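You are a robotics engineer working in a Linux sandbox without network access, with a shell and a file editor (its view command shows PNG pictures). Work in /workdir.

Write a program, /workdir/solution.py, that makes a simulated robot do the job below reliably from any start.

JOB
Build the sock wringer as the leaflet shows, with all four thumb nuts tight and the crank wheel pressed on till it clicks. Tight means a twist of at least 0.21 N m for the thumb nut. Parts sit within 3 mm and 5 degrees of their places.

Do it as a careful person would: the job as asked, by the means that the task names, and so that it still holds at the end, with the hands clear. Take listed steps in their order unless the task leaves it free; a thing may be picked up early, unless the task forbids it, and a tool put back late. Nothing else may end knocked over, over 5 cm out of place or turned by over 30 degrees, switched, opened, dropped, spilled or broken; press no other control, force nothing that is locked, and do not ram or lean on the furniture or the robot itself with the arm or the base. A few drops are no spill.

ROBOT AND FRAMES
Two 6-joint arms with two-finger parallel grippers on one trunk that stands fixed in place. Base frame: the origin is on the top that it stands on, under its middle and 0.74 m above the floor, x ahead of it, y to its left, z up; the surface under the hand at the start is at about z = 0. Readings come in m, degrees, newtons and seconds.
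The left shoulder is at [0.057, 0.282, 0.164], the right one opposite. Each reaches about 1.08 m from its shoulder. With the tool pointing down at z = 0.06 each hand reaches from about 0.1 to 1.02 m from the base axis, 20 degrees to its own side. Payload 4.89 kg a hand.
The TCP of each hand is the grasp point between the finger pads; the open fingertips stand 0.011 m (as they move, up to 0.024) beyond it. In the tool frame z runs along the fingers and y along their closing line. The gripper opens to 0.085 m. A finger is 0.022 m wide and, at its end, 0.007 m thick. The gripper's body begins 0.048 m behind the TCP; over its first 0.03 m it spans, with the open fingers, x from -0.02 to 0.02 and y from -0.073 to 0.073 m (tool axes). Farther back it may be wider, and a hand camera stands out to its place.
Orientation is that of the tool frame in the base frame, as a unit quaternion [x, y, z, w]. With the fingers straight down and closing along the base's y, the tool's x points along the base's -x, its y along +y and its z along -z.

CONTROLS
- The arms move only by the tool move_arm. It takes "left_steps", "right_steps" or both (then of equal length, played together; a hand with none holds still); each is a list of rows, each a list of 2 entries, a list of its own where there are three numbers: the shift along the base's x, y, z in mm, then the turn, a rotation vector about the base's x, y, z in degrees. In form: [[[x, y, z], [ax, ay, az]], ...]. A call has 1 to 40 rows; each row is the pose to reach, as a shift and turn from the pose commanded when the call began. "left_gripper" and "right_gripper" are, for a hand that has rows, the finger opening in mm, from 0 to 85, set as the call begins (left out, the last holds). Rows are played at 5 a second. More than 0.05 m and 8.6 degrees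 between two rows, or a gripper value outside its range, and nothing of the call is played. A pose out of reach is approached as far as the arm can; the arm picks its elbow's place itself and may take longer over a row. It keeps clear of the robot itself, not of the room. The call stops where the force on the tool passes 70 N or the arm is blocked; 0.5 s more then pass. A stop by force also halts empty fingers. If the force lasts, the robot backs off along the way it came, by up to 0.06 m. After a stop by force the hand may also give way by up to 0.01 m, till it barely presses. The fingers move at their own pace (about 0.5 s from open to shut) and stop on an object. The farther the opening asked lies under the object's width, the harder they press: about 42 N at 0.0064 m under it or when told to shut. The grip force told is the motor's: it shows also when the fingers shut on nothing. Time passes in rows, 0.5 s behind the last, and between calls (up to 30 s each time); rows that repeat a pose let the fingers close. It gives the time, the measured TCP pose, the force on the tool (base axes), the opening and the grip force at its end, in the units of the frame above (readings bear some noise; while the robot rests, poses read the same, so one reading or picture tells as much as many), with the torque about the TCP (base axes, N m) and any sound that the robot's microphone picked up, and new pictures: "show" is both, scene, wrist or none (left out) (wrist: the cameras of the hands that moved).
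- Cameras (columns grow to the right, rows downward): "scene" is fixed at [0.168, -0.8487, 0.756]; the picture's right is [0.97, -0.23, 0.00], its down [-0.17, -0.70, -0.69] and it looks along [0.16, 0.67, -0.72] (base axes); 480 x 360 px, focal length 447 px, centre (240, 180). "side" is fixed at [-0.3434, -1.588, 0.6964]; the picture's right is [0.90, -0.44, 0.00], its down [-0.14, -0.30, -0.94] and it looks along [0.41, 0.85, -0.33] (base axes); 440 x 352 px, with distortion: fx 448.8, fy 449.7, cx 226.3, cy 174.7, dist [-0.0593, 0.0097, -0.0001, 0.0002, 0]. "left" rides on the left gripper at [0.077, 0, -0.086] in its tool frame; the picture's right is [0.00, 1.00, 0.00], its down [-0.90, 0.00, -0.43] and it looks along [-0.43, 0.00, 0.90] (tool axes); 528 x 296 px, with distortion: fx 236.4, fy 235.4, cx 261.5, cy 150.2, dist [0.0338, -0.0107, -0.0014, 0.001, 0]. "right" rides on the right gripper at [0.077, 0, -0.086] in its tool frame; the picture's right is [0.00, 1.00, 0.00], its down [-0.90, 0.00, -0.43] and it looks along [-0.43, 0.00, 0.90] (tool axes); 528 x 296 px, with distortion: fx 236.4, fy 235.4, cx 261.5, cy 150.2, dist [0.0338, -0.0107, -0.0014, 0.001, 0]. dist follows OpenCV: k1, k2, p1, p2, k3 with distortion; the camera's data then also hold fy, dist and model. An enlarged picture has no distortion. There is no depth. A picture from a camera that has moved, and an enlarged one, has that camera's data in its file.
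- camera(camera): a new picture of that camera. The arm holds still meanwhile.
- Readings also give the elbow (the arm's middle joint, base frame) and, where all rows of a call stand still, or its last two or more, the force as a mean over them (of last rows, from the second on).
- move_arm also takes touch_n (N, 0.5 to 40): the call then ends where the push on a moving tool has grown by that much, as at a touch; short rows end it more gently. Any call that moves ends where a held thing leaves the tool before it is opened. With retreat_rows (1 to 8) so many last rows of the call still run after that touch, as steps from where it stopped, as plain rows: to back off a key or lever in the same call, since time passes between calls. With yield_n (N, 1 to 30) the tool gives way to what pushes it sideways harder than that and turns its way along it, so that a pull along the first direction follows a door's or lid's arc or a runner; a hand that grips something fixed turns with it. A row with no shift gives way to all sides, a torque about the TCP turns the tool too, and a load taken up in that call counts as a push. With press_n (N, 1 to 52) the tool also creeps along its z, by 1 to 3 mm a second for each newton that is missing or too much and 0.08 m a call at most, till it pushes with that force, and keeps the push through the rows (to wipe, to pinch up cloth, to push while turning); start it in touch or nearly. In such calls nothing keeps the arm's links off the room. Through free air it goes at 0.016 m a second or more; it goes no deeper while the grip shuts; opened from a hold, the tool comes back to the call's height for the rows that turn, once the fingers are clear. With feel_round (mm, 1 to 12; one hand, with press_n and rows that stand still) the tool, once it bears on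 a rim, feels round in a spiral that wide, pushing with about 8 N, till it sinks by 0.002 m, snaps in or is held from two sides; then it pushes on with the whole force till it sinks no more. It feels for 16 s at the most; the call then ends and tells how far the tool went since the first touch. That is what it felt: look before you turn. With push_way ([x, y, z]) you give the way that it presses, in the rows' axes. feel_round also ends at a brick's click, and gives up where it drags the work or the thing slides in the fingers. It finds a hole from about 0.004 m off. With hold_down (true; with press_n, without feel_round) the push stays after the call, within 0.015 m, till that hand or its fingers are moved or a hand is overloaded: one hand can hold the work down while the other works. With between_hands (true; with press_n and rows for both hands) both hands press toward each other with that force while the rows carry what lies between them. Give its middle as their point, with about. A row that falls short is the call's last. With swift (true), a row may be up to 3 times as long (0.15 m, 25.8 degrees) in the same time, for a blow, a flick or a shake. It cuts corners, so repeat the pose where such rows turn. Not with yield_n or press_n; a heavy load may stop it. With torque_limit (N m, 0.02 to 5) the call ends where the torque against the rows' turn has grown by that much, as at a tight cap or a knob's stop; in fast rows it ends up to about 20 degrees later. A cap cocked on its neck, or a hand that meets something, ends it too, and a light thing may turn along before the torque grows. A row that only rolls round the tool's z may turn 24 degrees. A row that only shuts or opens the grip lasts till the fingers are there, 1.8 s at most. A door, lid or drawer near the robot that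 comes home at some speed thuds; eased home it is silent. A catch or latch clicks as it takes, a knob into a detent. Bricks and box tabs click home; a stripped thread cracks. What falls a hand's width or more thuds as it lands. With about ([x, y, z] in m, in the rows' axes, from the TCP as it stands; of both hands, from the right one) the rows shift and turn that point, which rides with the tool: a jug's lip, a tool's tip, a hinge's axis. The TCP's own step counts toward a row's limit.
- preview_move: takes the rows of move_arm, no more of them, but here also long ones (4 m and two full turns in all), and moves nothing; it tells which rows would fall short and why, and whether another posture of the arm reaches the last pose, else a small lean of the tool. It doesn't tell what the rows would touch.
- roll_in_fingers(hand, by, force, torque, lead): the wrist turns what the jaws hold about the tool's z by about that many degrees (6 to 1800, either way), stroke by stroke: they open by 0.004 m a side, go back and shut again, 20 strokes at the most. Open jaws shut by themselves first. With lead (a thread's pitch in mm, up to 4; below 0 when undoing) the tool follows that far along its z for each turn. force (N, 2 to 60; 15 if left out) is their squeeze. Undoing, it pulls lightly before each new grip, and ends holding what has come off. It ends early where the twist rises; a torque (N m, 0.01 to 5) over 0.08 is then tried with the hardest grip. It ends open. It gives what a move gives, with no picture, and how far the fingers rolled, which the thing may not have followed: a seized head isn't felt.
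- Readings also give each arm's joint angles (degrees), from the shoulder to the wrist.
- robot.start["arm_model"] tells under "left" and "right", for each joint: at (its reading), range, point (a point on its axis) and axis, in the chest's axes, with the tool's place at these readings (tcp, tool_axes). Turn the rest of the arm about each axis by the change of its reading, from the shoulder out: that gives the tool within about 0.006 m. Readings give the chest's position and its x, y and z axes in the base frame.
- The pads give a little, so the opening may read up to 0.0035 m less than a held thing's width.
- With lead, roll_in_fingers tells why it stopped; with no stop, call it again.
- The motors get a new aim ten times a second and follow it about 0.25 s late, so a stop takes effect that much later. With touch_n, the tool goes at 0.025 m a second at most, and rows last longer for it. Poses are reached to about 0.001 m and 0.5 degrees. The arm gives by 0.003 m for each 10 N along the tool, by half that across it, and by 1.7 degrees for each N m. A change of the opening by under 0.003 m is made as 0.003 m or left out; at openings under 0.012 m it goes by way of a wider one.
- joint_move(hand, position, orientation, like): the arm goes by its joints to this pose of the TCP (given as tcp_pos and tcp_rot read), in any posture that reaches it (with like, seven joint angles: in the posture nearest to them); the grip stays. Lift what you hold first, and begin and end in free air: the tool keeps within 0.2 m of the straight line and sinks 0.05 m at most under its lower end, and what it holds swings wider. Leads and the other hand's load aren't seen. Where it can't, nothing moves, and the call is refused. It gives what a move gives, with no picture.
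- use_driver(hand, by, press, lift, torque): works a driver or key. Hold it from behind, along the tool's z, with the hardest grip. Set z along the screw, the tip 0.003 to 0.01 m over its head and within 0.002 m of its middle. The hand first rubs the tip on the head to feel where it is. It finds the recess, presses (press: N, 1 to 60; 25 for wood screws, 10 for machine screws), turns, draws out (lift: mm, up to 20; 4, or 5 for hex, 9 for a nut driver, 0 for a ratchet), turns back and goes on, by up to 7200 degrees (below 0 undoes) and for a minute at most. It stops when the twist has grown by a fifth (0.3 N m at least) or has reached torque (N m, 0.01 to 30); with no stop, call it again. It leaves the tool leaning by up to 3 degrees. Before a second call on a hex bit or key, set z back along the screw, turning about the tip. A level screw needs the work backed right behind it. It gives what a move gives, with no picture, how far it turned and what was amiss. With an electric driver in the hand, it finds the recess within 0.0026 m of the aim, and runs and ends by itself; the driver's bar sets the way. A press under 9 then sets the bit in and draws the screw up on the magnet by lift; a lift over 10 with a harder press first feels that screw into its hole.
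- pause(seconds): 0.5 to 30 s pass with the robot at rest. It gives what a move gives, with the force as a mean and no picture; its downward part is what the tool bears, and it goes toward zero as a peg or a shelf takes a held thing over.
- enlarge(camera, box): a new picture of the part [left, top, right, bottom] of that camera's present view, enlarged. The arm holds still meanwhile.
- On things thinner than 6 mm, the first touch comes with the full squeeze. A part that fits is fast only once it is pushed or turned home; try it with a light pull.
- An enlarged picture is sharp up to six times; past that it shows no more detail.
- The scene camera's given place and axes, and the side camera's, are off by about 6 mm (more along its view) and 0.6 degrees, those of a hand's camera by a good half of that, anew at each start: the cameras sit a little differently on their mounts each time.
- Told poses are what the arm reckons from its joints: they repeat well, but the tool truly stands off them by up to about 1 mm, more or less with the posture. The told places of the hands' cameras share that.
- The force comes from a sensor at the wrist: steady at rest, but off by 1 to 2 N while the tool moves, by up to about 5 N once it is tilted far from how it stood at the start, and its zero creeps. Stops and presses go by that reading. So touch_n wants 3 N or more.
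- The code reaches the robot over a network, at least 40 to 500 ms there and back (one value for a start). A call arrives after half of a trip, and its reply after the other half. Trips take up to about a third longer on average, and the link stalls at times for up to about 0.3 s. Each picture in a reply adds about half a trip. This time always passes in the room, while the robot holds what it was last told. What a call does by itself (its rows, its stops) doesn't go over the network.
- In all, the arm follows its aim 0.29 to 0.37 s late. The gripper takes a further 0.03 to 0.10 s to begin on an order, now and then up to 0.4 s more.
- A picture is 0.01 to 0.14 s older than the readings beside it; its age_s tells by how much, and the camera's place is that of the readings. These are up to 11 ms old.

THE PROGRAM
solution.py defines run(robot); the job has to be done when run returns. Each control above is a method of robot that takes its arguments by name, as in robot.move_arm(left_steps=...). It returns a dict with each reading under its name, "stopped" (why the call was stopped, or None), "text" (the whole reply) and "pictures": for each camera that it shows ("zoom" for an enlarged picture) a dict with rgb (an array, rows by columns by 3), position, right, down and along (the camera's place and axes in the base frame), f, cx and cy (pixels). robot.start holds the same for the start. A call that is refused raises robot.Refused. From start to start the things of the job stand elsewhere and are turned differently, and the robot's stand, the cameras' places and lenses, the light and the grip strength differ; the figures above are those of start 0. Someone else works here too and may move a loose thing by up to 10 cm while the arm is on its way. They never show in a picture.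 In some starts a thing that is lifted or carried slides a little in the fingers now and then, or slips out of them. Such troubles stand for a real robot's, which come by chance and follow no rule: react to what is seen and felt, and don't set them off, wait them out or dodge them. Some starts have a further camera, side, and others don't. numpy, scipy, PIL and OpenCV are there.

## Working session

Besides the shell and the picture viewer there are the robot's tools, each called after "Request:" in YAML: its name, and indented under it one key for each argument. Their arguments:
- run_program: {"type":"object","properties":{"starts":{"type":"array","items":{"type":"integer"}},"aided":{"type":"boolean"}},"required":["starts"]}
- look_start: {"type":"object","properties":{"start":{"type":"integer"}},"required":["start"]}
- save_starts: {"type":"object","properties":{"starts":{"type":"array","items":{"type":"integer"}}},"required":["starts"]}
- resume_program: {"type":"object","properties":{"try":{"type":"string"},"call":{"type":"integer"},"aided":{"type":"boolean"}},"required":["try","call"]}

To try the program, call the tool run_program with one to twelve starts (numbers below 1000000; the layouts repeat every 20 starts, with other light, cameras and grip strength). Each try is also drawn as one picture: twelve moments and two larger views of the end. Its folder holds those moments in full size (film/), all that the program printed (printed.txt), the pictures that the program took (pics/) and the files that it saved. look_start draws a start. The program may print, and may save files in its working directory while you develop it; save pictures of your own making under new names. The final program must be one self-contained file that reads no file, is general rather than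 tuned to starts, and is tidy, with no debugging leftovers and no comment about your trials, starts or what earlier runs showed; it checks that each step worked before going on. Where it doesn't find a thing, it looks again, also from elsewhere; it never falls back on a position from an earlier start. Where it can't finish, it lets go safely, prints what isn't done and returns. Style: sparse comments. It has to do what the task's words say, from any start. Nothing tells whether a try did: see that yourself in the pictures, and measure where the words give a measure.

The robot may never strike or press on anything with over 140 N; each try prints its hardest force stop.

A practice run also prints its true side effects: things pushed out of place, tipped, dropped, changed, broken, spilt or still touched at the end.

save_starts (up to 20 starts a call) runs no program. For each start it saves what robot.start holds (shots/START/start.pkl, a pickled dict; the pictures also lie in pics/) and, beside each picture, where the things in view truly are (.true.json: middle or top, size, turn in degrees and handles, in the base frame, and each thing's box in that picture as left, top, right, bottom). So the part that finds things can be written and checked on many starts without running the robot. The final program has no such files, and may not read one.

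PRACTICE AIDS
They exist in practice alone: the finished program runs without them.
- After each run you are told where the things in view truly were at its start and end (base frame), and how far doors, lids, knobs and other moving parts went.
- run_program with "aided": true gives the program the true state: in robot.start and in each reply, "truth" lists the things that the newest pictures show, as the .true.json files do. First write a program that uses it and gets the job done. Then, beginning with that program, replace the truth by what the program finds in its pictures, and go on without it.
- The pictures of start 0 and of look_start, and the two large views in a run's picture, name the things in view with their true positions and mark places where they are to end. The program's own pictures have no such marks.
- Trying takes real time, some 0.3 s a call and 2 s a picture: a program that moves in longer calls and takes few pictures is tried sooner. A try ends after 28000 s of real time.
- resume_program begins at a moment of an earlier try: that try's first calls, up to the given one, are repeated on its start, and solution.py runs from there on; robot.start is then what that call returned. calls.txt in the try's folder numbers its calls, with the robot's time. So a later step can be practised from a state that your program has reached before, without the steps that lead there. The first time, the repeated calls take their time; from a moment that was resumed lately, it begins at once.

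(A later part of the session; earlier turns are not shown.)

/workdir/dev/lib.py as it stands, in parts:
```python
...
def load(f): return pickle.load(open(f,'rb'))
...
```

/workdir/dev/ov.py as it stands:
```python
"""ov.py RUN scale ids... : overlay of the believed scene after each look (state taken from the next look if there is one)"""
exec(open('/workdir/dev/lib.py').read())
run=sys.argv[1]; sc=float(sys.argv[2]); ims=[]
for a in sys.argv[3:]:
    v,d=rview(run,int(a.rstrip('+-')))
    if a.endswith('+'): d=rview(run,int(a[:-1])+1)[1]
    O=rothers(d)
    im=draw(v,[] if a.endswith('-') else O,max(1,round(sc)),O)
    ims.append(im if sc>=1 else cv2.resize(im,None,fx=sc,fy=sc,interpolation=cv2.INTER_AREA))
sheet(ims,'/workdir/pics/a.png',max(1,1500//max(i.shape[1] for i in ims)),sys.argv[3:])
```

```bash
cd /workdir && cat src/e_arm.py && cat src/g_bench.py
```

```text
# ---------------------------------------------------------------- the arms and hands

UPPER_ARM, FOREARM, WRIST_LINK, WRIST_ASIDE, SHOULDER_ASIDE, TOOL_LENGTH = 0.425, 0.392, 0.1, 0.134, 0.138, 0.242
FLIP = np.diag([-1.0, 1.0, -1.0])


def fingertip(opening):
    """How far the fingertips stand beyond the TCP."""
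    return (-32.5 + np.sqrt(57.15 ** 2 - (opening / MM / 2 - 5.2) ** 2)) * MM


@functools.cache
def hand_shape(opening_mm, bare=False):
    """The gripper in its tool frame; the bare one is only the fingers."""
    half, tip = opening_mm / 2, fingertip(opening_mm * MM) / MM
    spans = []
    for s in (-1, 1):
        spans += [(-11, 11, s * half, s * (half + 7), tip - 38, tip),
                  (-10, 10, s * half, s * (half + 13), tip - 40, tip - 4),
                  (-19, 19, s * half, s * (half + 18), tip - 60, tip - 35),
                  (-15, 15, s * (half + 10), s * (half + 25), tip - 72, tip - 41),
                  (-15, 15, s * (half + 25), s * max(half + 34, 50), tip - 72, tip - 45)]
    if not bare:
        spans += [(-20, 20, -63 - 0.3 * half, 63 + 0.3 * half, -101, -46), (-57, -30, -17, 17, -123, -79),
                  (62, 100, -16, 16, -118, -79), (36, 72, -7, 7, -129, -100)]
    shape = Shape(1)
    for span in np.reshape(spans, (-1, 3, 2)):
        shape.box(span.mean(1), np.ptp(span, axis=1), edges=False, skin=False)
    if not bare:
        shape.drum(0, 0, -190, -99, 39, rims=(False, False), skin=False, sides=False)
    return shape.done(9 * MM)


def make_pads():
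    """The edges of the wide open finger pads that the hand's camera sees."""
    s = Shape(1.5)
    rear, tip = -26.4, 11.1
    for side in (-1, 1):
        inner, seam, outer = side * 42.55, side * 44.03, side * 49.08
        s.box((0, (inner + outer) / 2, (rear + tip) / 2), (22, 6.5, tip - rear), edges=False, skin=False)
        for x, y, normal in ((11, inner, EX), (11, seam, EX), (11, outer, EX), (-11, inner, -side * EY)):
            s.line((x, y, rear + 1), (x, y, tip - 5), normal)
        s.line((-10, inner, rear), (10, inner, rear), -side * EY)
        s.line((11, seam + side / 2, rear), (11, outer - side / 2, rear), EX, weight=3)
        s.line((11, inner + side / 2, tip), (11, outer - side / 2, tip), EX, EZ, weight=3, fillet=5)
    return s.done()


PADS = make_pads()


def find_pads(view, tool):
    """Fits the pads to a view whose camera may sit some millimetres off its told place."""
    best = Fit(tool)
    for span, count, reaches in ((5, 4, (2.5, 1.5, 0.8, 0.4)), (1.4, 3, (1, 0.6, 0.4))):
        grid = itertools.product(np.linspace(-span, span, count) * MM, repeat=3)
        starts = [moved(best.pose, view.pose[:3, :3] @ step) for step in grid]
        best = max((fit(PADS, T, [view], (), reaches, stiffness(3, 0.3)) for T in starts), key=lambda f: f.support)
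    return fit(PADS, best.pose, [view], (), (0.5, 0.3, 0.3), stiffness(20, 2))


class Kinematics:
    """One six-joint arm with its elbow up. Joint angles are in degrees, from the shoulder out."""

    def __init__(self, start, name):
        model = start["arm_model"][name]
        self.side = 1 if name == "left" else -1
        self.shoulder = np.array(start["chest position"]) + model["point"][0]
        self.limits = np.delete(np.array(model["range"], float), 2, axis=0) + (3, -3)

    def chain(self, q):
        """Forward and inward directions, elbow, forearm's end, wrist centre and tool pose."""
        swing = turn(EZ, -self.side * q[0])[:3, :3]
        ahead, inward = swing[:, 0], -self.side * swing[:, 1]
        a, b, pitch = np.radians([q[1], q[1] + q[2], q[1] + q[2] - q[3]])
        elbow = self.shoulder + UPPER_ARM * (np.sin(a) * ahead + np.cos(a) * EZ)
        end = elbow + FOREARM * (np.sin(b) * ahead + np.cos(b) * EZ)
        wrist = end + WRIST_LINK * (np.cos(pitch) * ahead - np.sin(pitch) * EZ) + WRIST_ASIDE * inward
        R = (swing @ rotation(pitch * EY) @ rotation(self.side * np.radians(q[4] - 90) * EX)
             @ rotation(self.side * np.radians(q[5]) * EZ) @ FLIP)
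        return inward, elbow, end, wrist, pose(R, wrist + TOOL_LENGTH * R[:, 2])

    def tool(self, q):
        return self.chain(q)[-1]

    def joints(self, T):
        """The joint angles for a tool pose, or None where it is out of reach."""
        wrist = T[:3, 3] - TOOL_LENGTH * T[:3, 2] - self.shoulder
        square = wrist[0] ** 2 + wrist[1] ** 2 - WRIST_ASIDE ** 2
        if square < 0.07 ** 2:
            return None
        swing = np.arctan2(wrist[1], wrist[0]) + self.side * np.arctan2(WRIST_ASIDE, np.sqrt(square))
        R = rotation(-swing * EZ) @ T[:3, :3] @ FLIP
        pitch, lean, roll = np.arctan2(R[0, 2], R[2, 2]), -np.arcsin(np.clip(R[1, 2], -1, 1)), np.arctan2(R[1, 0], R[1, 1])
        ahead, up = np.sqrt(square) - WRIST_LINK * np.cos(pitch), wrist[2] + WRIST_LINK * np.sin(pitch)
        cosine = (ahead ** 2 + up ** 2 - UPPER_ARM ** 2 - FOREARM ** 2) / (2 * UPPER_ARM * FOREARM)
        if abs(cosine) > 0.97 or abs(lean) > np.radians(68):
            return None
        bend = np.arccos(cosine)
        rise = np.arctan2(ahead, up) - np.arctan2(FOREARM * np.sin(bend), UPPER_ARM + FOREARM * cosine)
        q = np.degrees([-self.side * swing, rise, bend, rise + bend - pitch, np.pi / 2 + self.side * lean, self.side * roll])
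        return q if ((q > self.limits[:, 0]) & (q < self.limits[:, 1])).all() else None

    def links(self, q):
        """The arm as capsules (two ends and a radius), from the pedestal to the hand camera."""
        inward, elbow, end, wrist, T = self.chain(q)
        shoulder, aside = self.shoulder, SHOULDER_ASIDE * inward
        on_tool = apply(T, [(0, 0, -0.12), (0, -0.05, -0.07), (0, 0.05, -0.07), (0, 0, -0.03), (0, 0, 0),
                            (-0.035, 0, -0.1), (0.085, 0, -0.1)])
        capsules = [(shoulder * (1, 1, 0), shoulder, 0.075), (shoulder, shoulder + 1.15 * aside, 0.062),
                    (shoulder + aside, elbow + aside, 0.052), (elbow, elbow + 1.1 * aside, 0.058),
                    (elbow, end, 0.042), (end - 0.02 * inward, end + WRIST_ASIDE * inward, 0.042),
                    (end + WRIST_ASIDE * inward, wrist, 0.042), (wrist - 0.02 * T[:3, 2], on_tool[0], 0.042),
                    (on_tool[1], on_tool[2], 0.036), (on_tool[3], on_tool[4], 0.035), (on_tool[5], on_tool[6], 0.028)]
        return np.array([[*a, *b, r] for a, b, r in capsules])


def gaps(first, second):
    """The gaps between all capsules of one set and all of another."""
    a, u = first[:, None, :3], first[:, None, 3:6] - first[:, None, :3]
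    b, v = second[None, :, :3], second[None, :, 3:6] - second[None, :, :3]
    uu, vv, uv = (u * u).sum(-1), (v * v).sum(-1), (u * v).sum(-1)
    ud, vd = (u * (b - a)).sum(-1), (v * (b - a)).sum(-1)
    s = np.clip((ud * vv - vd * uv) / np.maximum(uu * vv - uv ** 2, 1e-12), 0, 1)
    t = np.clip((s * uv - vd) / vv, 0, 1)
    s = np.clip((t * uv + ud) / uu, 0, 1)
    return np.linalg.norm(a + s[..., None] * u - b - t[..., None] * v, axis=-1) - first[:, 6:] - second[:, 6]


POST = np.array([[-0.07, 0, 0.09, 0.06, 0, 0.09, 0.04], [0, 0, 0, 0, 0, 0.07, 0.055], [0, 0, 0.12, -0.17, 0, 0.8, 0.03]])
PARKS = [np.array([swing, -10, 95, 85, 90, 0.0]) for swing in (-40, -5, -75, -110)]


def body_gap(links):
    """The room between an arm and the trunk or its own shoulder; below zero the robot may refuse the pose."""
    return min(gaps(links[2:], POST).min() - 0.022, gaps(links[:3], links[5:]).min() - 0.032)


def clear_of_arm(links, other):
    return gaps(links[2:], other).min() > 0.04 and gaps(links[1:2], other[2:]).min() > 0.04


class Blocked(Failure):
    """A move fell short or met something."""


class Arm(Kinematics):
    """Moves one arm and takes its pictures. Both arms share the newest readings."""

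    def __init__(self, robot, name, readings):
        super().__init__(robot.start, name)
        self.robot, self.name, self.readings = robot, name, readings
        picture = robot.start["pictures"][name]
        self.camera = inv(self.pose) @ camera_pose(picture)
        self.lens = picture["f"], np.array([picture["cx"], picture["cy"]]), np.array(picture["rgb"].shape[1::-1])
        self.mount, self.aim = np.eye(4), self.pose
        self.other, self.held, self.hold, self.taken, self.steadying = None, None, None, None, False

    def read(self, what):
        return np.array(self.readings[f"{self.name}_{what}"])

    @property
    def pose(self):
        return pose(Rotation.from_quat(self.read("tcp_rot")).as_matrix(), self.read("tcp_pos"))

    @property
    def angles(self):
        return np.delete(self.read("joint angles"), 2)

    @property
    def opening(self):
        return float(np.clip(self.read("opening"), 0, 0.085))

    def call(self, control, **arguments):
        try:
            reply = getattr(self.robot, control)(**arguments)
        except self.robot.Refused as refusal:
            raise Blocked(str(refusal)) from None
        self.readings.update(reply)
        if self.held:
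            self.held.pose = self.pose @ self.hold
        return reply

    def rows(self, poses):
        return [[list((T[:3, 3] - self.aim[:3, 3]) / MM), list(np.degrees(rotvec(T @ inv(self.aim))))] for T in poses]

    def play(self, poses, opening=None, **options):
        """Plays the poses as rows. Tells whether a touch, or another stop that was asked for, ended them."""
        if opening is not None:
            options[f"{self.name}_gripper"] = float(np.clip(opening / MM, 0, 85))
        while poses:
            count = next((i for i, T in enumerate(poses) if i == 40 or twist(T, self.aim) > 150), len(poses))
            reply = self.call("move_arm", **{f"{self.name}_steps": self.rows(poses[:count])}, **options)
            start, self.aim, poses = self.aim, poses[count - 1], poses[count:]
            if "on the row's line" in reply["text"]:
                way = self.aim[:3, 3] - start[:3, 3]
                self.aim = blend(start, self.aim, (self.pose - start)[:3, 3] @ way / max(way @ way, 1e-12))
            elif reply["stopped"] or "out of reach" in reply["text"] or "press_n" in options:
                self.aim = self.pose
            options.pop(f"{self.name}_gripper", None)
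            if "out of reach" in reply["text"]:
                raise Blocked("a pose was out of reach")
            if reply["stopped"]:
                if not options:
                    raise Blocked(reply["stopped"])
                return True
        return False

    def follow(self, path, opening=None, speed=1.0):
        """Follows a finely spaced path, easing in and out."""
        path = [self.aim, *path]
        steps = [max(distance(A, B) / 0.045, twist(A, B) / 7.8, 1e-6) for A, B in zip(path, path[1:])]
        marks = np.r_[0, np.cumsum(steps)]
        count = int(np.ceil(marks[-1] / speed)) + 2
        paces = np.minimum(np.minimum(np.arange(1, count + 1), np.arange(count, 0, -1)) / 3, 1)
        places = np.interp(np.cumsum(paces) / paces.sum() * marks[-1], marks, np.arange(len(path)))
        poses = [blend(path[int(p)], path[min(int(p) + 1, len(path) - 1)], p % 1) for p in places]
        self.play(poses + poses[-1:], opening)

    def go(self, T, opening=None, speed=1.0):
        self.follow([T], opening, speed)

    def align(self, T):
        """Goes to a pose close by and takes out any error that is more than the joints' play."""
        self.go(T)
        if distance(self.pose, T) > 0.7 * MM or twist(self.pose, T) > 0.6:
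            self.aim = self.pose if twist(self.pose, T) > 0.6 else placed(self.aim, self.pose[:3, 3])
            self.go(T)

    def probe(self, by, force, step=2 * MM):
        """Shifts the tool in short rows. Tells whether it touched something on the way."""
        count = int(np.linalg.norm(by) / step) + 1
        return self.play([moved(self.aim, by * (i + 1) / count) for i in range(count)], touch_n=force)

    def press(self, way, force, **options):
        self.play([self.aim] * 3, press_n=force, push_way=[float(v) for v in way], **options)

    def roll(self, degrees, torque):
        """Turns a nut stroke by stroke, following its thread. Gives how far, and whether the torque was reached."""
        reply = self.call("roll_in_fingers", hand=self.name, by=degrees, force=15, torque=torque, lead=int(np.sign(degrees)))
        self.aim = self.pose
        return reply["fingers rolled"], "torque" in (reply["stopped"] or "")

    def withdraw(self, opening, length=0.1):
        """Opens the fingers and draws the hand back along them."""
        self.held, self.steadying = None, False
        self.grip(opening)
        self.go(self.aim @ shift(z=-length), speed=0.5)

    def reaches(self, T):
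        rows = self.rows([T @ shift(z=-back) for back in (0.1, 0.05, 0.02, 0)])
        return "fall short" not in self.robot.preview_move(**{f"{self.name}_steps": rows})["text"]

    def grip(self, opening):
        self.play([self.aim] * 3, opening)

    def look(self, points, density):
        """A view of the points with about that many pixels to the millimetre."""
        self.call("pause", seconds=0.5)
        f, centre, size = self.lens
        local = apply(inv(self.pose @ self.camera @ self.mount), points)
        pixels = centre + f * local[:, :2] / np.maximum(local[:, 2:], 0.02)
        low, high = np.clip(pixels.min(0) - 5, 0, size - 20), np.clip(pixels.max(0) + 5, 20, size)
        tile = size / np.clip(density / MM * np.median(local[:, 2]) / f, 1, 6)
        counts = np.maximum(np.ceil((high - low - 0.25 * tile) / (0.9 * tile)), 1)
        tile = size * np.clip(np.max((high - low) / (0.9 * counts + 0.1) / size), 1 / 6, 1)
        tiles = []
        for index in itertools.product(*[np.arange(n) - (n - 1) / 2 for n in counts]):
            corner = np.clip((low + high - tile) / 2 + 0.9 * tile * index, 0, size - tile)
            box = [int(round(v)) for v in (*corner, *(corner + tile))]
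            tiles.append(self.robot.enlarge(camera=self.name, box=box)["pictures"]["zoom"])
        covers = [(hand_shape(round(self.opening / MM), True), self.pose)]
        return View(tiles, self.mount, covers)

    def calibrate(self):
        """Learns how the camera sits on its mount from a view of the open fingers."""
        self.mount = np.eye(4)
        view = self.look(apply(self.pose, PADS.cloud * 1.1), 4.5)
        view.covers = []
        pads = find_pads(view, self.pose)
        if pads.support > 0.6:
            self.mount = inv(view.pose) @ self.pose @ inv(pads.pose) @ view.pose
        return pads.support > 0.6


# ---------------------------------------------------------------- the table and what lies on it

TABLE = np.array([(-0.1, -0.7), (0.62, 0.7)])
FAR_SIDE = np.array([(0.5, -0.3), (0.75, 0.3)])
STATIONS = [("right", 0.42, -0.4), ("right", 0.33, -0.1), ("left", 0.42, 0.22), ("left", 0.19, 0.17)]
FURTHER = [("right", 0.16, 0.0), ("right", 0.19, -0.25), ("left", 0.3, 0.5), ("right", 0.25, -0.55), ("left", 0.45, -0.05)]


def believed(fitted):
    return fitted.support > 0.3 and fitted.score > 0.62


def facing(arm, R, point, height):
    """The tool pose, turned by R, whose camera looks at a point from that height."""
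    camera = R @ arm.camera
    along = camera[:3, 2]
    return moved(R, point - along * (point[2] - height) / along[2] - camera[:3, 3])


class Bench:
    """What is known of the things on the table, and the looking that keeps it true."""

    def __init__(self, robot):
        readings = dict(robot.start)
        self.arms = {name: Arm(robot, name, readings) for name in ("right", "left")}
        self.arms["right"].other, self.arms["left"].other = self.arms["left"], self.arms["right"]
        self.things = []

    def named(self, name):
        return [t for t in self.things if t.name == name]

    @property
    def base(self):
        return self.named("base")[0]

    def others(self, *without):
        return [(t.shape, t.pose) for t in self.things if t not in without]

    def ground(self, x, y):
        boards = (t for t in self.things if t.name in BOARDS)
        return BOARD * MM * any(t.shape.depth(apply(inv(t.pose), (x, y, t.pose[2, 3]))) < 0 for t in boards)

    def missing(self):
        return [name for name, kind in KINDS.items() if len(self.named(name)) < kind.count]

    def travel(self, arm, T, opening=None, then=()):
        """Takes a hand to a pose, with the other arm clear of that and of the poses that come then."""
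        goal, other = arm.joints(T), arm.other
        if goal is None:
            raise Blocked("a pose is out of reach")
        obstacles = Obstacles([t for t in self.things if t is not arm.held])
        needed = [arm.links(q) for q in map(arm.joints, [T, *then]) if q is not None]
        for park in [None] if other.held or other.steadying else [None, *PARKS]:
            standing = other.links(other.angles if park is None else park)
            path = all(clear_of_arm(links, standing) for links in needed) and route(arm, goal, obstacles, standing, opening)
            aside = path and park is not None and route(other, park, obstacles, arm.links(arm.angles))
            if aside:
                other.follow(aside)
            if aside or path and park is None:
                return arm.follow(path, opening, 0.7 if arm.held else 1.0)
        raise Blocked("no clear way was found")

    def park(self, arm):
        if not any(np.abs(arm.angles - park).max() < 3 for park in PARKS):
            self.travel(arm, arm.tool(PARKS[0]))

    def overview(self, name, x, y, z=0.45, density=1.55):
        """A wide view from high over a spot."""
        arm, R = self.arms[name], turn(EY, 12) @ DOWN
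        self.park(arm.other)
        self.travel(arm, moved(R, (x, y, z) - apply(R, arm.camera[:3, 3])), 0.085)
        return arm.look([(x + a * z, y + b * z, 0) for a in (-0.33, 0.45 if density > 1 else 1) for b in (-0.93, 0.93)], density)

    def find(self, names, views, region=TABLE):
        """Adds the things of these kinds that the views show and that are not yet known."""
        for name in [name for name in names if region is FAR_SIDE or name != "leaflet"]:
            count = KINDS[name].count - len(self.named(name))
            ground = (lambda x, y: 0.0) if name in FIXTURES else self.ground
            for found in detect(name, views, region, ground, self.others(), count) if count else ():
                if believed(found):
                    self.things.append(Thing(name, self.settled(name, found, views, self.others())))

    def settled(self, name, fitted, views, others):
        """A fitted pose, laid flat on the ground if the views bear that out as well."""
        shape, T = SHAPES[name], fitted.pose
        views = showing(views, T, shape)
        if KINDS[name].round and abs(T[2, 2]) < 0.7:
            up = unit(EZ - T[2, 2] * T[:3, 2])
        else:
            k = np.argmax(np.abs(T[2, :3]))
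            up = T[:3, k] * np.sign(T[2, k])
        if views and angle(up, EZ) < 15 and name not in FIXTURES:
            sight = sum(unit(v.eye - T[:3, 3]) for v in views)
            flat = resting(shape, aligning(up, EZ) @ T, *T[:2, 3], self.ground(*T[:2, 3]))
            sunk = flat[2, 3] - T[2, 3]
            flat = fit(shape, moved(flat, sight * (1, 1, 0) * sunk / sight[2]), views, others, (2, 1.2, 0.7, 0.5), FLAT)
            if flat.support > 0.85 * fitted.support or angle(up, EZ) < 2.5 and abs(sunk) < 2 * MM:
                T = flat.pose
        return levelled(name, T)

    def calibrate(self, arm):
        arm.go(placed(arm.pose, (*arm.pose[:2, 3], max(0.38, arm.pose[2, 3]))), 0.085)
        for park in PARKS:
            if arm.calibrate():
                return
            with suppress(Blocked):
                self.travel(arm, arm.tool(park))
        raise Failure(f"the {arm.name} camera does not show the fingers")

    def survey(self):
        for arm in self.arms.values():
            self.calibrate(arm)
        for x, y in ((0.5, -0.05), (0.45, -0.15), (0.52, 0.05)):
            self.things = []
            ahead = self.overview("right", x, y, 0.55, 0.5)
            views = [self.overview(*station) for station in STATIONS]
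            self.find(["leaflet"], [ahead], FAR_SIDE)
            self.find(self.missing(), views)
            self.search(self.missing(), FURTHER)
            if self.named("base") and self.named("leaflet"):
                return
        raise Failure("the base and the leaflet were not found")

    def search(self, names, stations):
        """Looks from one station after another till no thing of these kinds is missing."""
        for station in stations:
            if set(names) & set(self.missing()):
                with suppress(Blocked):
                    self.update([self.overview(*station)])

    def update(self, views, region=TABLE):
        """Forgets the loose things that the views show to be gone, and finds them anew."""
        for thing in [t for t in self.things if t.loose and not any(t is arm.held for arm in self.arms.values())]:
            kind, others = KINDS[thing.name], self.others(thing)
            clear = [v for v in views if self.in_sight(thing, v)]
            if clear and not believed(rate(kind, judge(kind.shape, thing.pose, clear, others), clear, others)):
                if not believed(refine(kind, thing.pose, clear, others)):
                    self.things.remove(thing)
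        self.find([name for name in self.missing() if name not in FIXTURES], views, region)

    def in_sight(self, thing, view):
        faces = view.faces(thing.shape, thing.pose)
        seen = view.inside(view.project(faces)) & view.unhidden(faces, self.others(thing))
        return len(faces) > 0 and seen.mean() > 0.8 and angle(view.eye - thing.pose[:3, 3], EZ) < 50

    def inspect(self, part, views):
        """Fits a loose part to close views. Tells whether it is still there."""
        kind, others = KINDS[part.name], self.others(part)
        fitted = refine(kind, part.pose, views, others)
        if fitted.support < 0.6:
            fitted = refine(kind, part.pose, views, others, thorough=True)
        newest = rate(kind, judge(kind.shape, fitted.pose, views[-1:], others), views[-1:], others)
        if believed(newest):
            part.pose = self.settled(part.name, fitted, views, others)
        return believed(newest)

    def move_base(self, T):
        self.base.pose = T
        for thing in self.things:
            if thing.seat is not None:
                thing.pose = T @ thing.seat

    def stack(self):
        """The base with the parts that have no play on it as one shape, and all else."""
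        members = [t for t in self.things if t.seat is not None and t.name in ("block", "plate", "bridge")]
        group = Group([(self.base.shape, np.eye(4))] + [(t.shape, t.seat) for t in members])
        return group, self.others(self.base, *members)

    def sight_base(self, view):
        """Trims the base's pose by a view, or finds that it has been pushed a little."""
        (shape, others), start = self.stack(), moved(self.base.pose, -self.base.pose[2, 3] * EZ)
        fitted = fit(shape, start, [view], others, (2.5, 1.5, 1, 0.7, 0.5), stiffness((0.9, 0.9, 0.3), (0.05, 0.05, 0.3)))
        if fitted.support < 0.6:
            pushed = fit(shape, start, [view], others, (7, 5, 3, 2, 1.2, 0.7, 0.5), FLAT)
            fitted = pushed if pushed.support > fitted.support + 0.12 else fitted
        if fitted.support < 0.33:
            raise Failure("the base is not where it was")
        self.move_base(placed(turn(EZ, heading(fitted.pose[:3, 0])), fitted.pose[:3, 3]))

    def find_base(self, view):
        """Finds the base again, with what is on it, near where it stood."""
        old, (shape, others) = self.base.pose, self.stack()
        region = old[:2, 3] + np.array([[-0.13], [0.13]])
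        hints = sorted(search(KINDS["base"], view, region, lambda x, y: 0.0, ()), key=lambda hint: -hint[0])
        starts = [T if T[:3, 0] @ old[:3, 0] > 0 else T @ turn(EZ, 180) for _, T in hints[:6]]
        fits = [fit(shape, T, [view], (), (8, 5, 3, 1.5, 1, 0.6), FLAT) for T in [moved(old, -old[2, 3] * EZ), *starts]]
        best = max(fits, key=lambda f: f.support)
        if best.support > 0.3:
            self.move_base(best.pose)

    def look_over(self, point):
        """A wide view of a spot's surroundings, by the hand that gets there."""
        x, y = np.clip(point[:2], (0.14, -0.58), (0.47, 0.58))
        for name in ("left", "right") if y > 0 else ("right", "left"):
            with suppress(Blocked):
                return self.overview(name, x, y)
        raise Blocked("no hand gets a view")

    def spots(self, part):
        """Free, flat places to put a part down on, the best first."""
        grid = np.array([(x, y, 0.004) for x in np.arange(0.16, 0.47, 0.02) for y in np.arange(-0.4, 0.5, 0.02)])
        room = np.full(len(grid), 0.13)
        for thing in self.things:
            if thing.name in BOARDS:
                own = np.abs(apply(inv(thing.pose), grid)[:, :2]) - thing.shape.high[:2]
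                edge = np.abs(own.max(1)) if thing.name == "parts board" else own.max(1)
                room[edge < part.shape.reach + 0.006] = 0
            elif thing is not part:
                low = apply(thing.pose, thing.shape.cloud[::3])
                room = np.minimum(room, cKDTree(low[:, :2]).query(grid[:, :2])[0] - 0.04 * (thing.name == "leaflet"))
        merit = room - 0.06 * np.linalg.norm(grid[:, :2] - (0.3, part.pose[1, 3] / 2), axis=1)
        spots = []
        for i in np.argsort(-merit):
            if room[i] > part.shape.reach + 0.01 and all(np.linalg.norm(grid[i] - s) > 0.12 for s in spots):
                spots.append(grid[i])
        return spots[:3]
```

```bash
cd /workdir && ls runs/025_start8 runs/025_start8/film; sed -n '665,690p' runs/025_start8/calls.txt | cut -c1-600; cat dev/hooks.py
```

```text
runs/025_start8:
calls.txt
cp0636.pkl
cp0723.pkl
film
film.png
log.txt
pics
printed.txt
solution.py
start.pkl
v

runs/025_start8/film:
00_873s.png
01_873s.png
02_920s.png
03_920s.png
04_969s.png
05_969s.png
06_1037s.png
07_1037s.png
08_1100s.png
09_1100s.png
10_1102s.png
11_1102s.png
665 951.1 s move_arm
666 956.0 s move_arm
667 957.1 s move_arm
668 960.7 s move_arm
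669 962.1 s move_arm
670 963.4 s move_arm
671 964.4 s pause
672 964.5 s enlarge
673 964.5 s enlarge
674 964.6 s enlarge
675 964.7 s enlarge
676 964.8 s enlarge
677 964.8 s enlarge
678 966.6 s pause
679 966.7 s enlarge
680 966.8 s enlarge
681 966.8 s enlarge
682 966.9 s enlarge
683 968.5 s move_arm
684 972.2 s move_arm
685 990.0 s move_arm
686 1006.9 s move_arm
687 1008.7 s move_arm
688 1009.7 s pause
689 1009.8 s enlarge
690 1009.9 s enlarge

# ---- development hooks (not part of the final program)
import pickle, time, sys, os, traceback, warnings
warnings.filterwarnings("ignore",message="Gimbal")
np.set_printoptions(precision=4,suppress=True,linewidth=200)
_LOG=open('log.txt','a'); _S=dict(calls=0,t=0.0,views=0,job=None,depth=0)
def log(*a):
    _LOG.write('%4d %6.1f '%(_S['calls'],_S['t'])+'  '*_S['depth']+' '.join(str(x) for x in a)+'\n'); _LOG.flush()
def show(T): return '%s ypr%s'%(np.round(T[:3,3]*1000,1),np.round(Rotation.from_matrix(T[:3,:3]).as_euler('ZYX',degrees=True),1))
def diff(A,B,axes=None):
    R=np.eye(3) if axes is None else axes[:3,:3]
    return 'd%s r%s'%(np.round((A[:3,3]-B[:3,3])@R*1000,2),np.round(np.degrees(rotvec(A@inv(B)))@R,2))
_SN={id(s):n for n,s in SHAPES.items()}
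class _Robot:
    def __init__(s,r): s.r=r; s.start=r.start; s.Refused=r.Refused
    def __getattr__(s,n):
        f=getattr(s.r,n)
        def g(**k):
            try: r=f(**k)
            except s.r.Refused as e: log('REFUSED',n,e); raise
            _S['calls']+=1; _S['t']=r.get('time_s',_S['t'])
            if n=='preview_move':
                if 'short' in r['text']: log('preview',r['text'][:300])
            elif n!='enlarge' and not (n=='pause' and k['seconds']==0.5):
                h=k.get('hand') or ('left' if 'left_steps' in k else 'right')
                opts={a:(b if not isinstance(b,float) else round(b,2)) for a,b in k.items() if 'steps' not in a}
                if n!='move_arm' or r['stopped'] or 'out of reach' in r['text'] or set(opts)-{h+'_gripper'} or opts and opts[h+'_gripper']<r[h+'_opening']*1000-1:
                    log('>',n,h,len(k.get(h+'_steps',[])),opts,'p',np.round(np.array(r[h+'_tcp_pos'])*1000,1),'F',r[h+'_wrist_force'],'M',r[h+'_wrist_torque'],'o',r[h+'_opening'],r[h+'_grasp_force'],'|',(r['stopped'] or '').replace('the force on the tool changed by as much as was asked','TOUCH').replace('; the commanded pose now lies on the row\'s line, as far along as the tool got','').replace('; the commanded pose is now the measured one',' (M)').replace('stopped in ','').replace(' hand)',')'))
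                extra=[l for l in r['text'].split('\n') if not any(l.startswith(p) for p in ('time_s','left_','right_','chest','stopped','truth','left joints','right joints'))]
                if extra: log('  text:',' / '.join(extra)[:500])
            return r
        return g
def _brief(x):
    if isinstance(x,Thing): return x.name+show(x.pose)
    if isinstance(x,Arm): return x.name
    if isinstance(x,Move): return 'Move(%s w%.0f o%.0f rel%.0f drop%.0f cost%.2f %s lean%.0f at %s)'%(x.arm.name,x.grasp.width*1000,x.opening*1000,x.release*1000,x.drop*1000,x.cost,'final' if x.target.final else 'stage',tilt(x.target.pose@x.grasp.pose),show(x.target.pose))
    if isinstance(x,Fit): return 'Fit(%.2f/%.2f n%d %s)'%(x.support,x.colour,x.count,show(x.pose))
    if isinstance(x,np.ndarray) and x.shape==(4,4): return show(x)
    if isinstance(x,(tuple,list)): return '['+', '.join(_brief(y) for y in x)+']' if x and isinstance(x[0],(Thing,Fit,str)) else '..'
    if isinstance(x,(str,float,int,bool,np.bool_)) or x is None: return str(x)
    return '.'
def _trace(cls,name,enter=True):
    f=getattr(cls,name)
    def g(self,*a,**k):
        if enter: log(name,*map(_brief,a)); _S['depth']+=1
        t=time.process_time()
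        try: r=f(self,*a,**k)
        except Failure as e: log('!!',name,type(e).__name__,e); raise
        finally:
            if enter: _S['depth']-=1
        if not enter or r is not None: log(name,'->',_brief(r),'%.1fs'%(time.process_time()-t))
        return r
    setattr(cls,name,g)
if QUICK:
    def _screw(self,move):
        arm,target=move.arm,move.target
        arm.probe((self.left_to_go(arm,target)-0.002)*target.way,4,1.5*MM); arm.press(target.way,5,feel_round=3)
        left=self.left_to_go(arm,target); log('nut left %.1f'%(left*1000))
        if not 3.5*MM<left<7.5*MM: return False
        target.seat=moved(target.seat,0.0045*EZ); target.pose=moved(target.pose,0.0045*EZ); return True
    Job.screw=_screw
for _n in TRACE_IN:
    if hasattr(Job,_n): _trace(Job,_n)
for _n in TRACE_OUT:
    if hasattr(Job,_n): _trace(Job,_n,False)
_travel=Bench.travel
def _t(self,arm,T,*a,**k):
    try: return _travel(self,arm,T,*a,**k)
    except Failure as e: log('!! travel',arm.name,show(T),e); raise
Bench.travel=_t
def _state(job):
    return dict(things=[(t.name,t.pose,t.seat) for t in job.things],arms={n:dict(mount=a.mount,aim=a.aim,hold=a.hold,held=job.things.index(a.held) if a.held in job.things else None) for n,a in job.arms.items()},
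                readings={k:v for k,v in job.arms['left'].readings.items() if k not in('pictures','truth')},calls=_S['calls'])
_look=Arm.look
def _l(self,points,density):
    v=_look(self,points,density); _S['views']+=1; v.index=_S['views']; os.makedirs('v',exist_ok=True)
    pickle.dump(dict(png=cv2.imencode('.png',v.rgb)[1],f=v.f,centre=v.centre,told=v.pose@inv(self.mount),arm=self.name,tool=self.pose,opening=self.opening,state=_state(_S['job']),why=sys._getframe(1).f_code.co_name),open('v/%03d.pkl'%v.index,'wb'))
    return v
Arm.look=_l
_fit=fit
def fit(shape,start,views,*a,**k):
    r=_fit(shape,start,views,*a,**k); who=sys._getframe(1).f_code.co_name
    if who not in ('refine','find_pads','<genexpr>','settled','<listcomp>') and not (who=='check_hold' and 'prior' in k):
        tool=inv(inv(views[-1].covers[0][1])) if 'hold' in who else None
        log('fit',who,_SN.get(id(shape),'stack'),[v.index for v in views],'sup %.2f n%d'%(r.support,r.count),diff(r.pose,start,tool))
    return r
_ch=Job.check_hold
def _c(self,arm):
    T=arm.held.pose; _ch(self,arm); log('hold',diff(arm.held.pose,T,arm.pose))
Job.check_hold=_c
_refine=refine
def refine(kind,T,views,others,*a,**k):
    r=_refine(kind,T,views,others,*a,**k); who=sys._getframe(1).f_code.co_name
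    if who!='detect': log('refine',who,_SN[id(kind.shape)],[v.index for v in views],_brief(r),diff(r.pose,T))
    return r
_detect=detect
def detect(name,views,*a,**k):
    t=time.process_time(); r=_detect(name,views,*a,**k); log('detect',name,[v.index for v in views],'%.1fs'%(time.process_time()-t),_brief(r)); return r
_find_pads=find_pads
def find_pads(view,tool):
    f=_find_pads(view,tool); log('pads',diff(inv(view.pose)@tool@inv(f.pose)@view.pose,np.eye(4)),round(f.support,2)); return f
_init=Job.__init__
def _i(self,robot):
    if RESUME:
        st=pickle.load(open(RESUME,'rb')); first=pickle.load(open(os.path.dirname(RESUME)+'/start.pkl','rb')); now=robot.start
        robot.start=first; _init(self,robot); rd=self.arms['left'].readings; rd.update(st['readings']); rd.update({k:v for k,v in now.items() if k in st['readings']})
        self.things=[Thing(*t) for t in st['things']]; _S['calls']=st['calls']
        for n,a in st['arms'].items():
            A=self.arms[n]; A.mount=a['mount']; A.aim=a.get('aim',A.pose); A.hold=a['hold']; A.held=None if a['held'] is None else self.things[a['held']]
        self.survey=lambda:None; pickle.dump(first,open('start.pkl','wb'))
    else:
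        _init(self,robot); pickle.dump(robot.start,open('start.pkl','wb'))
    _S['job']=self
Job.__init__=_i
def checkpoint():
    if _S.get('saved')!=_S['calls']:
        _S['saved']=_S['calls']; pickle.dump(_state(_S['job']),open('cp%04d.pkl'%_S['calls'],'wb')); log('== checkpoint',_S['calls'])
def _cp(name):
    f=getattr(Job,name)
    def g(self,*a,**k):
        if not any(x.held for x in self.arms.values()): checkpoint()
        return f(self,*a,**k)
    setattr(Job,name,g)
for _n in CHECKPOINTS:
    if hasattr(Job,_n): _cp(_n)
_run=run
def run(robot):
    t=time.time()
    try: _run(_Robot(robot))
    except SystemExit: log('exit')
    except Exception as e:
        log(traceback.format_exc()); print('CRASH',repr(e),traceback.format_exc().split('\n')[-4].strip())
    if _S['job']: checkpoint()
    print('calls',_S['calls'],'sim %.0f real %.0f cpu %.0f'%(_S['t'],time.time()-t,time.process_time()))
```

View /workdir/runs/025_start8/film.png

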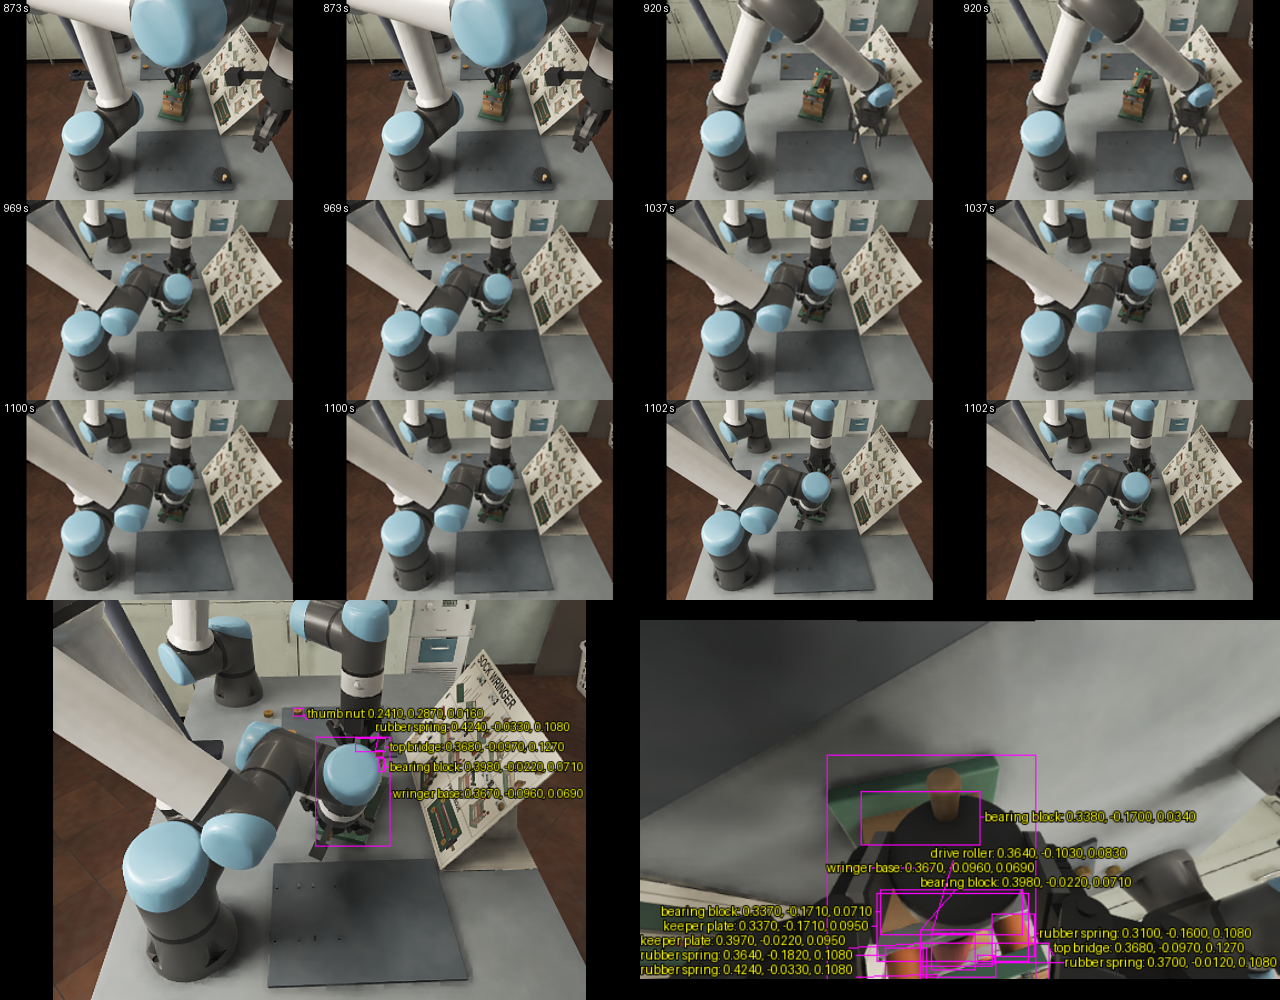

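```bash
cd /workdir && cat runs/025_start8/printed.txt; sed -n '655,725p' runs/025_start8/calls.txt | grep -v enlarge | cut -c1-300; ls runs/025_start8/pics | head -80; cat dev/x7.py
```

```text
CRASH Failure('the crank did not go into its place') File "solution.py", line 1844, in put
calls 723 sim 1102 real 1757 cpu 27
660 949.2 s pause
665 951.1 s move_arm
666 956.0 s move_arm
667 957.1 s move_arm
668 960.7 s move_arm
669 962.1 s move_arm
670 963.4 s move_arm
671 964.4 s pause
678 966.6 s pause
683 968.5 s move_arm
684 972.2 s move_arm
685 990.0 s move_arm
686 1006.9 s move_arm
687 1008.7 s move_arm
688 1009.7 s pause
695 1011.5 s pause
700 1013.4 s move_arm
701 1014.8 s move_arm
702 1018.3 s move_arm
703 1036.7 s move_arm
704 1053.6 s move_arm
705 1055.4 s move_arm
706 1056.5 s pause
713 1058.2 s pause
718 1060.2 s move_arm
719 1061.7 s move_arm
720 1065.3 s move_arm
721 1083.2 s move_arm
722 1100.0 s move_arm
723 1101.9 s move_arm
669_zoom.json
669_zoom.png
670_zoom.json
670_zoom.png
671_zoom.json
671_zoom.png
672_zoom.json
672_zoom.png
673_zoom.json
673_zoom.png
674_zoom.json
674_zoom.png
676_zoom.json
676_zoom.png
677_zoom.json
677_zoom.png
678_zoom.json
678_zoom.png
679_zoom.json
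679_zoom.png
687_zoom.json
687_zoom.png
688_zoom.json
688_zoom.png
692_zoom.json
692_zoom.png
693_zoom.json
693_zoom.png
697_zoom.json
697_zoom.png
698_zoom.json
698_zoom.png
707_zoom.json
707_zoom.png
708_zoom.json
708_zoom.png
709_zoom.json
709_zoom.png
710_zoom.json
710_zoom.png
711_zoom.json
711_zoom.png
712_zoom.json
712_zoom.png
714_zoom.json
714_zoom.png
715_zoom.json
715_zoom.png
716_zoom.json
716_zoom.png
717_zoom.json
717_zoom.png
725_zoom.json
725_zoom.png
726_zoom.json
726_zoom.png
727_zoom.json
727_zoom.png
728_zoom.json
728_zoom.png
729_zoom.json
729_zoom.png
730_zoom.json
730_zoom.png
732_zoom.json
732_zoom.png
733_zoom.json
733_zoom.png
734_zoom.json
734_zoom.png
735_zoom.json
735_zoom.png
743_zoom.json
743_zoom.png
744_zoom.json
744_zoom.png
745_zoom.json
745_zoom.png
746_zoom.json
746_zoom.png
def run(robot):
    job=Job(robot); arm=next(a for a in job.arms.values() if a.held); part=arm.held
    goals=job.goals('nut',STEPS[8][2]); tg=min(goals,key=lambda g:distance(g.pose,part.pose)+twist(g.pose,part.pose)/1e4)
    move=Move(arm,Grasp(inv(arm.hold),0.0276,0,True),0.04,LIFT,tg,0,0.04,0); arm.taken=(arm.pose,move)
    job.put(move); checkpoint()
    for _ in range(3):
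        if job.vacant(*STEPS[9][1:]): job.advance(*STEPS[9][1:])
    job.finish()
```

```bash
cd /workdir && cat > /tmp/a.py <<'E'
import pickle,glob,numpy as np
for f in sorted(glob.glob('runs/025_start8/v/*.pkl'))[6:]:
    d=pickle.load(open(f,'rb')); r=d['state']['readings']
    print(f[-7:],d['why'],d['state']['calls'],r['time_s'],'L',r['left_tcp_pos'],r['left_wrist_force'],r['left_wrist_torque'],r['left_opening'],r['left_grasp_force'],'R',r['right_wrist_force'],r['stopped'])
    if f.endswith(('008.pkl','009.pkl')): print(r['text'])
E
python3 /tmp/a.py; python3 dev/ov.py 025 0.5 7 8 9 11 13
```

```text
007.pkl aim_at 664 949.2 L [0.4654, 0.5852, 0.3746] [0.8, -0.2, 0.3] [0.04, 0.11, 0.01] 0.0405 0.1 R [-0.4, 0.9, -1.2] None
008.pkl check_hold 677 964.4 L [0.3682, -0.0981, 0.1497] [-5.5, 7.6, 34.7] [0.14, 0.28, 0.03] 0.016 27.6 R [-0.8, 1.0, -1.5] None
time_s: 964.4
left_tcp_pos: [0.3682, -0.0981, 0.1497]
left_tcp_rot: [0.824, 0.566, 0.001, 0.002]
left_wrist_force: [-5.5, 7.6, 34.7]
left_mean force: [-5.41, 7.29, 32.53]
left_still pressing with: 35
left_wrist_torque: [0.14, 0.28, 0.03]
left_opening: 0.016
left_grasp_force: 27.6
left_joint angles: [46.5, 18.7, 0.0, 97.8, 116.7, 90.1, -64.5]
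left_elbow: [0.1489, 0.3161, 0.5669]
right_tcp_pos: [0.317, -0.2379, 0.0949]
right_tcp_rot: [-0.513, 0.811, 0.248, 0.134]
right_wrist_force: [-0.8, 1.0, -1.5]
right_mean force: [-0.78, 0.98, -1.53]
right_wrist_torque: [-0.08, -0.1, -0.06]
right_opening: 0.0541
right_grasp_force: 23.7
right_joint angles: [-18.7, -25.3, 0.0, 150.4, 111.1, 60.1, -87.2]
right_elbow: [-0.1099, -0.3549, 0.5481]
chest position: [-0.0001, 0.0, 0.164]
chest axes: [[1.0, 0.0, 0.0004], [0.0, 1.0, -0.0001], [-0.0004, 0.0001, 1.0]]
009.pkl aim_at 682 966.6 L [0.3672, -0.0991, 0.1496] [-0.4, 0.3, 2.3] [0.04, 0.14, -0.02] 0.016 40.8 R [-0.9, 1.2, -1.3] stopped (left hand): the force on the tool passed its limit at 249 N (the readings are from after the stop); the commanded pose is now the measured one
time_s: 966.6
left_tcp_pos: [0.3672, -0.0991, 0.1496]
left_tcp_rot: [0.825, 0.566, 0.001, -0.001]
left_wrist_force: [-0.4, 0.3, 2.3]
left_mean force: [-5.86, 7.09, 34.54]
left_wrist_torque: [0.04, 0.14, -0.02]
left_opening: 0.016
left_grasp_force: 40.8
left_joint angles: [46.6, 18.9, 0.0, 97.5, 116.3, 90.1, -64.5]
left_elbow: [0.1493, 0.3151, 0.5661]
right_tcp_pos: [0.317, -0.2379, 0.0948]
right_tcp_rot: [-0.514, 0.81, 0.249, 0.133]
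right_wrist_force: [-0.9, 1.2, -1.3]
right_mean force: [-0.83, 1.03, -1.5]
right_wrist_torque: [-0.12, -0.11, -0.06]
right_opening: 0.0541
right_grasp_force: 24.3
right_joint angles: [-18.7, -25.3, 0.0, 150.4, 111.1, 60.1, -87.2]
right_elbow: [-0.1099, -0.3549, 0.5481]
chest position: [-0.0001, 0.0, 0.164]
chest axes: [[1.0, 0.0, 0.0], [0.0, 1.0, 0.0], [0.0, 0.0, 1.0]]
stops so far: 1, the hardest at 249 N
stopped (left hand): the force on the tool passed its limit at 249 N (the readings are from after the stop); the commanded pose is now the measured one
010.pkl check_hold 694 1009.7 L [0.367, -0.0992, 0.1499] [-2.0, 0.6, 1.9] [0.15, -0.02, -0.14] 0.016 40.5 R [-0.7, 1.8, -1.0] None
011.pkl aim_at 699 1011.5 L [0.367, -0.0992, 0.1499] [-1.7, 0.9, 2.5] [0.25, 0.07, -0.08] 0.016 40.6 R [-0.6, 1.6, -1.4] None
012.pkl check_hold 712 1056.5 L [0.3669, -0.0993, 0.1499] [0.1, -0.2, 0.5] [0.08, -0.04, -0.01] 0.016 40.6 R [-0.9, 1.6, -0.5] None
013.pkl aim_at 717 1058.2 L [0.3669, -0.0993, 0.1499] [-0.3, -0.3, 0.9] [0.16, -0.1, -0.01] 0.016 40.6 R [-1.0, 1.7, -0.4] None
```

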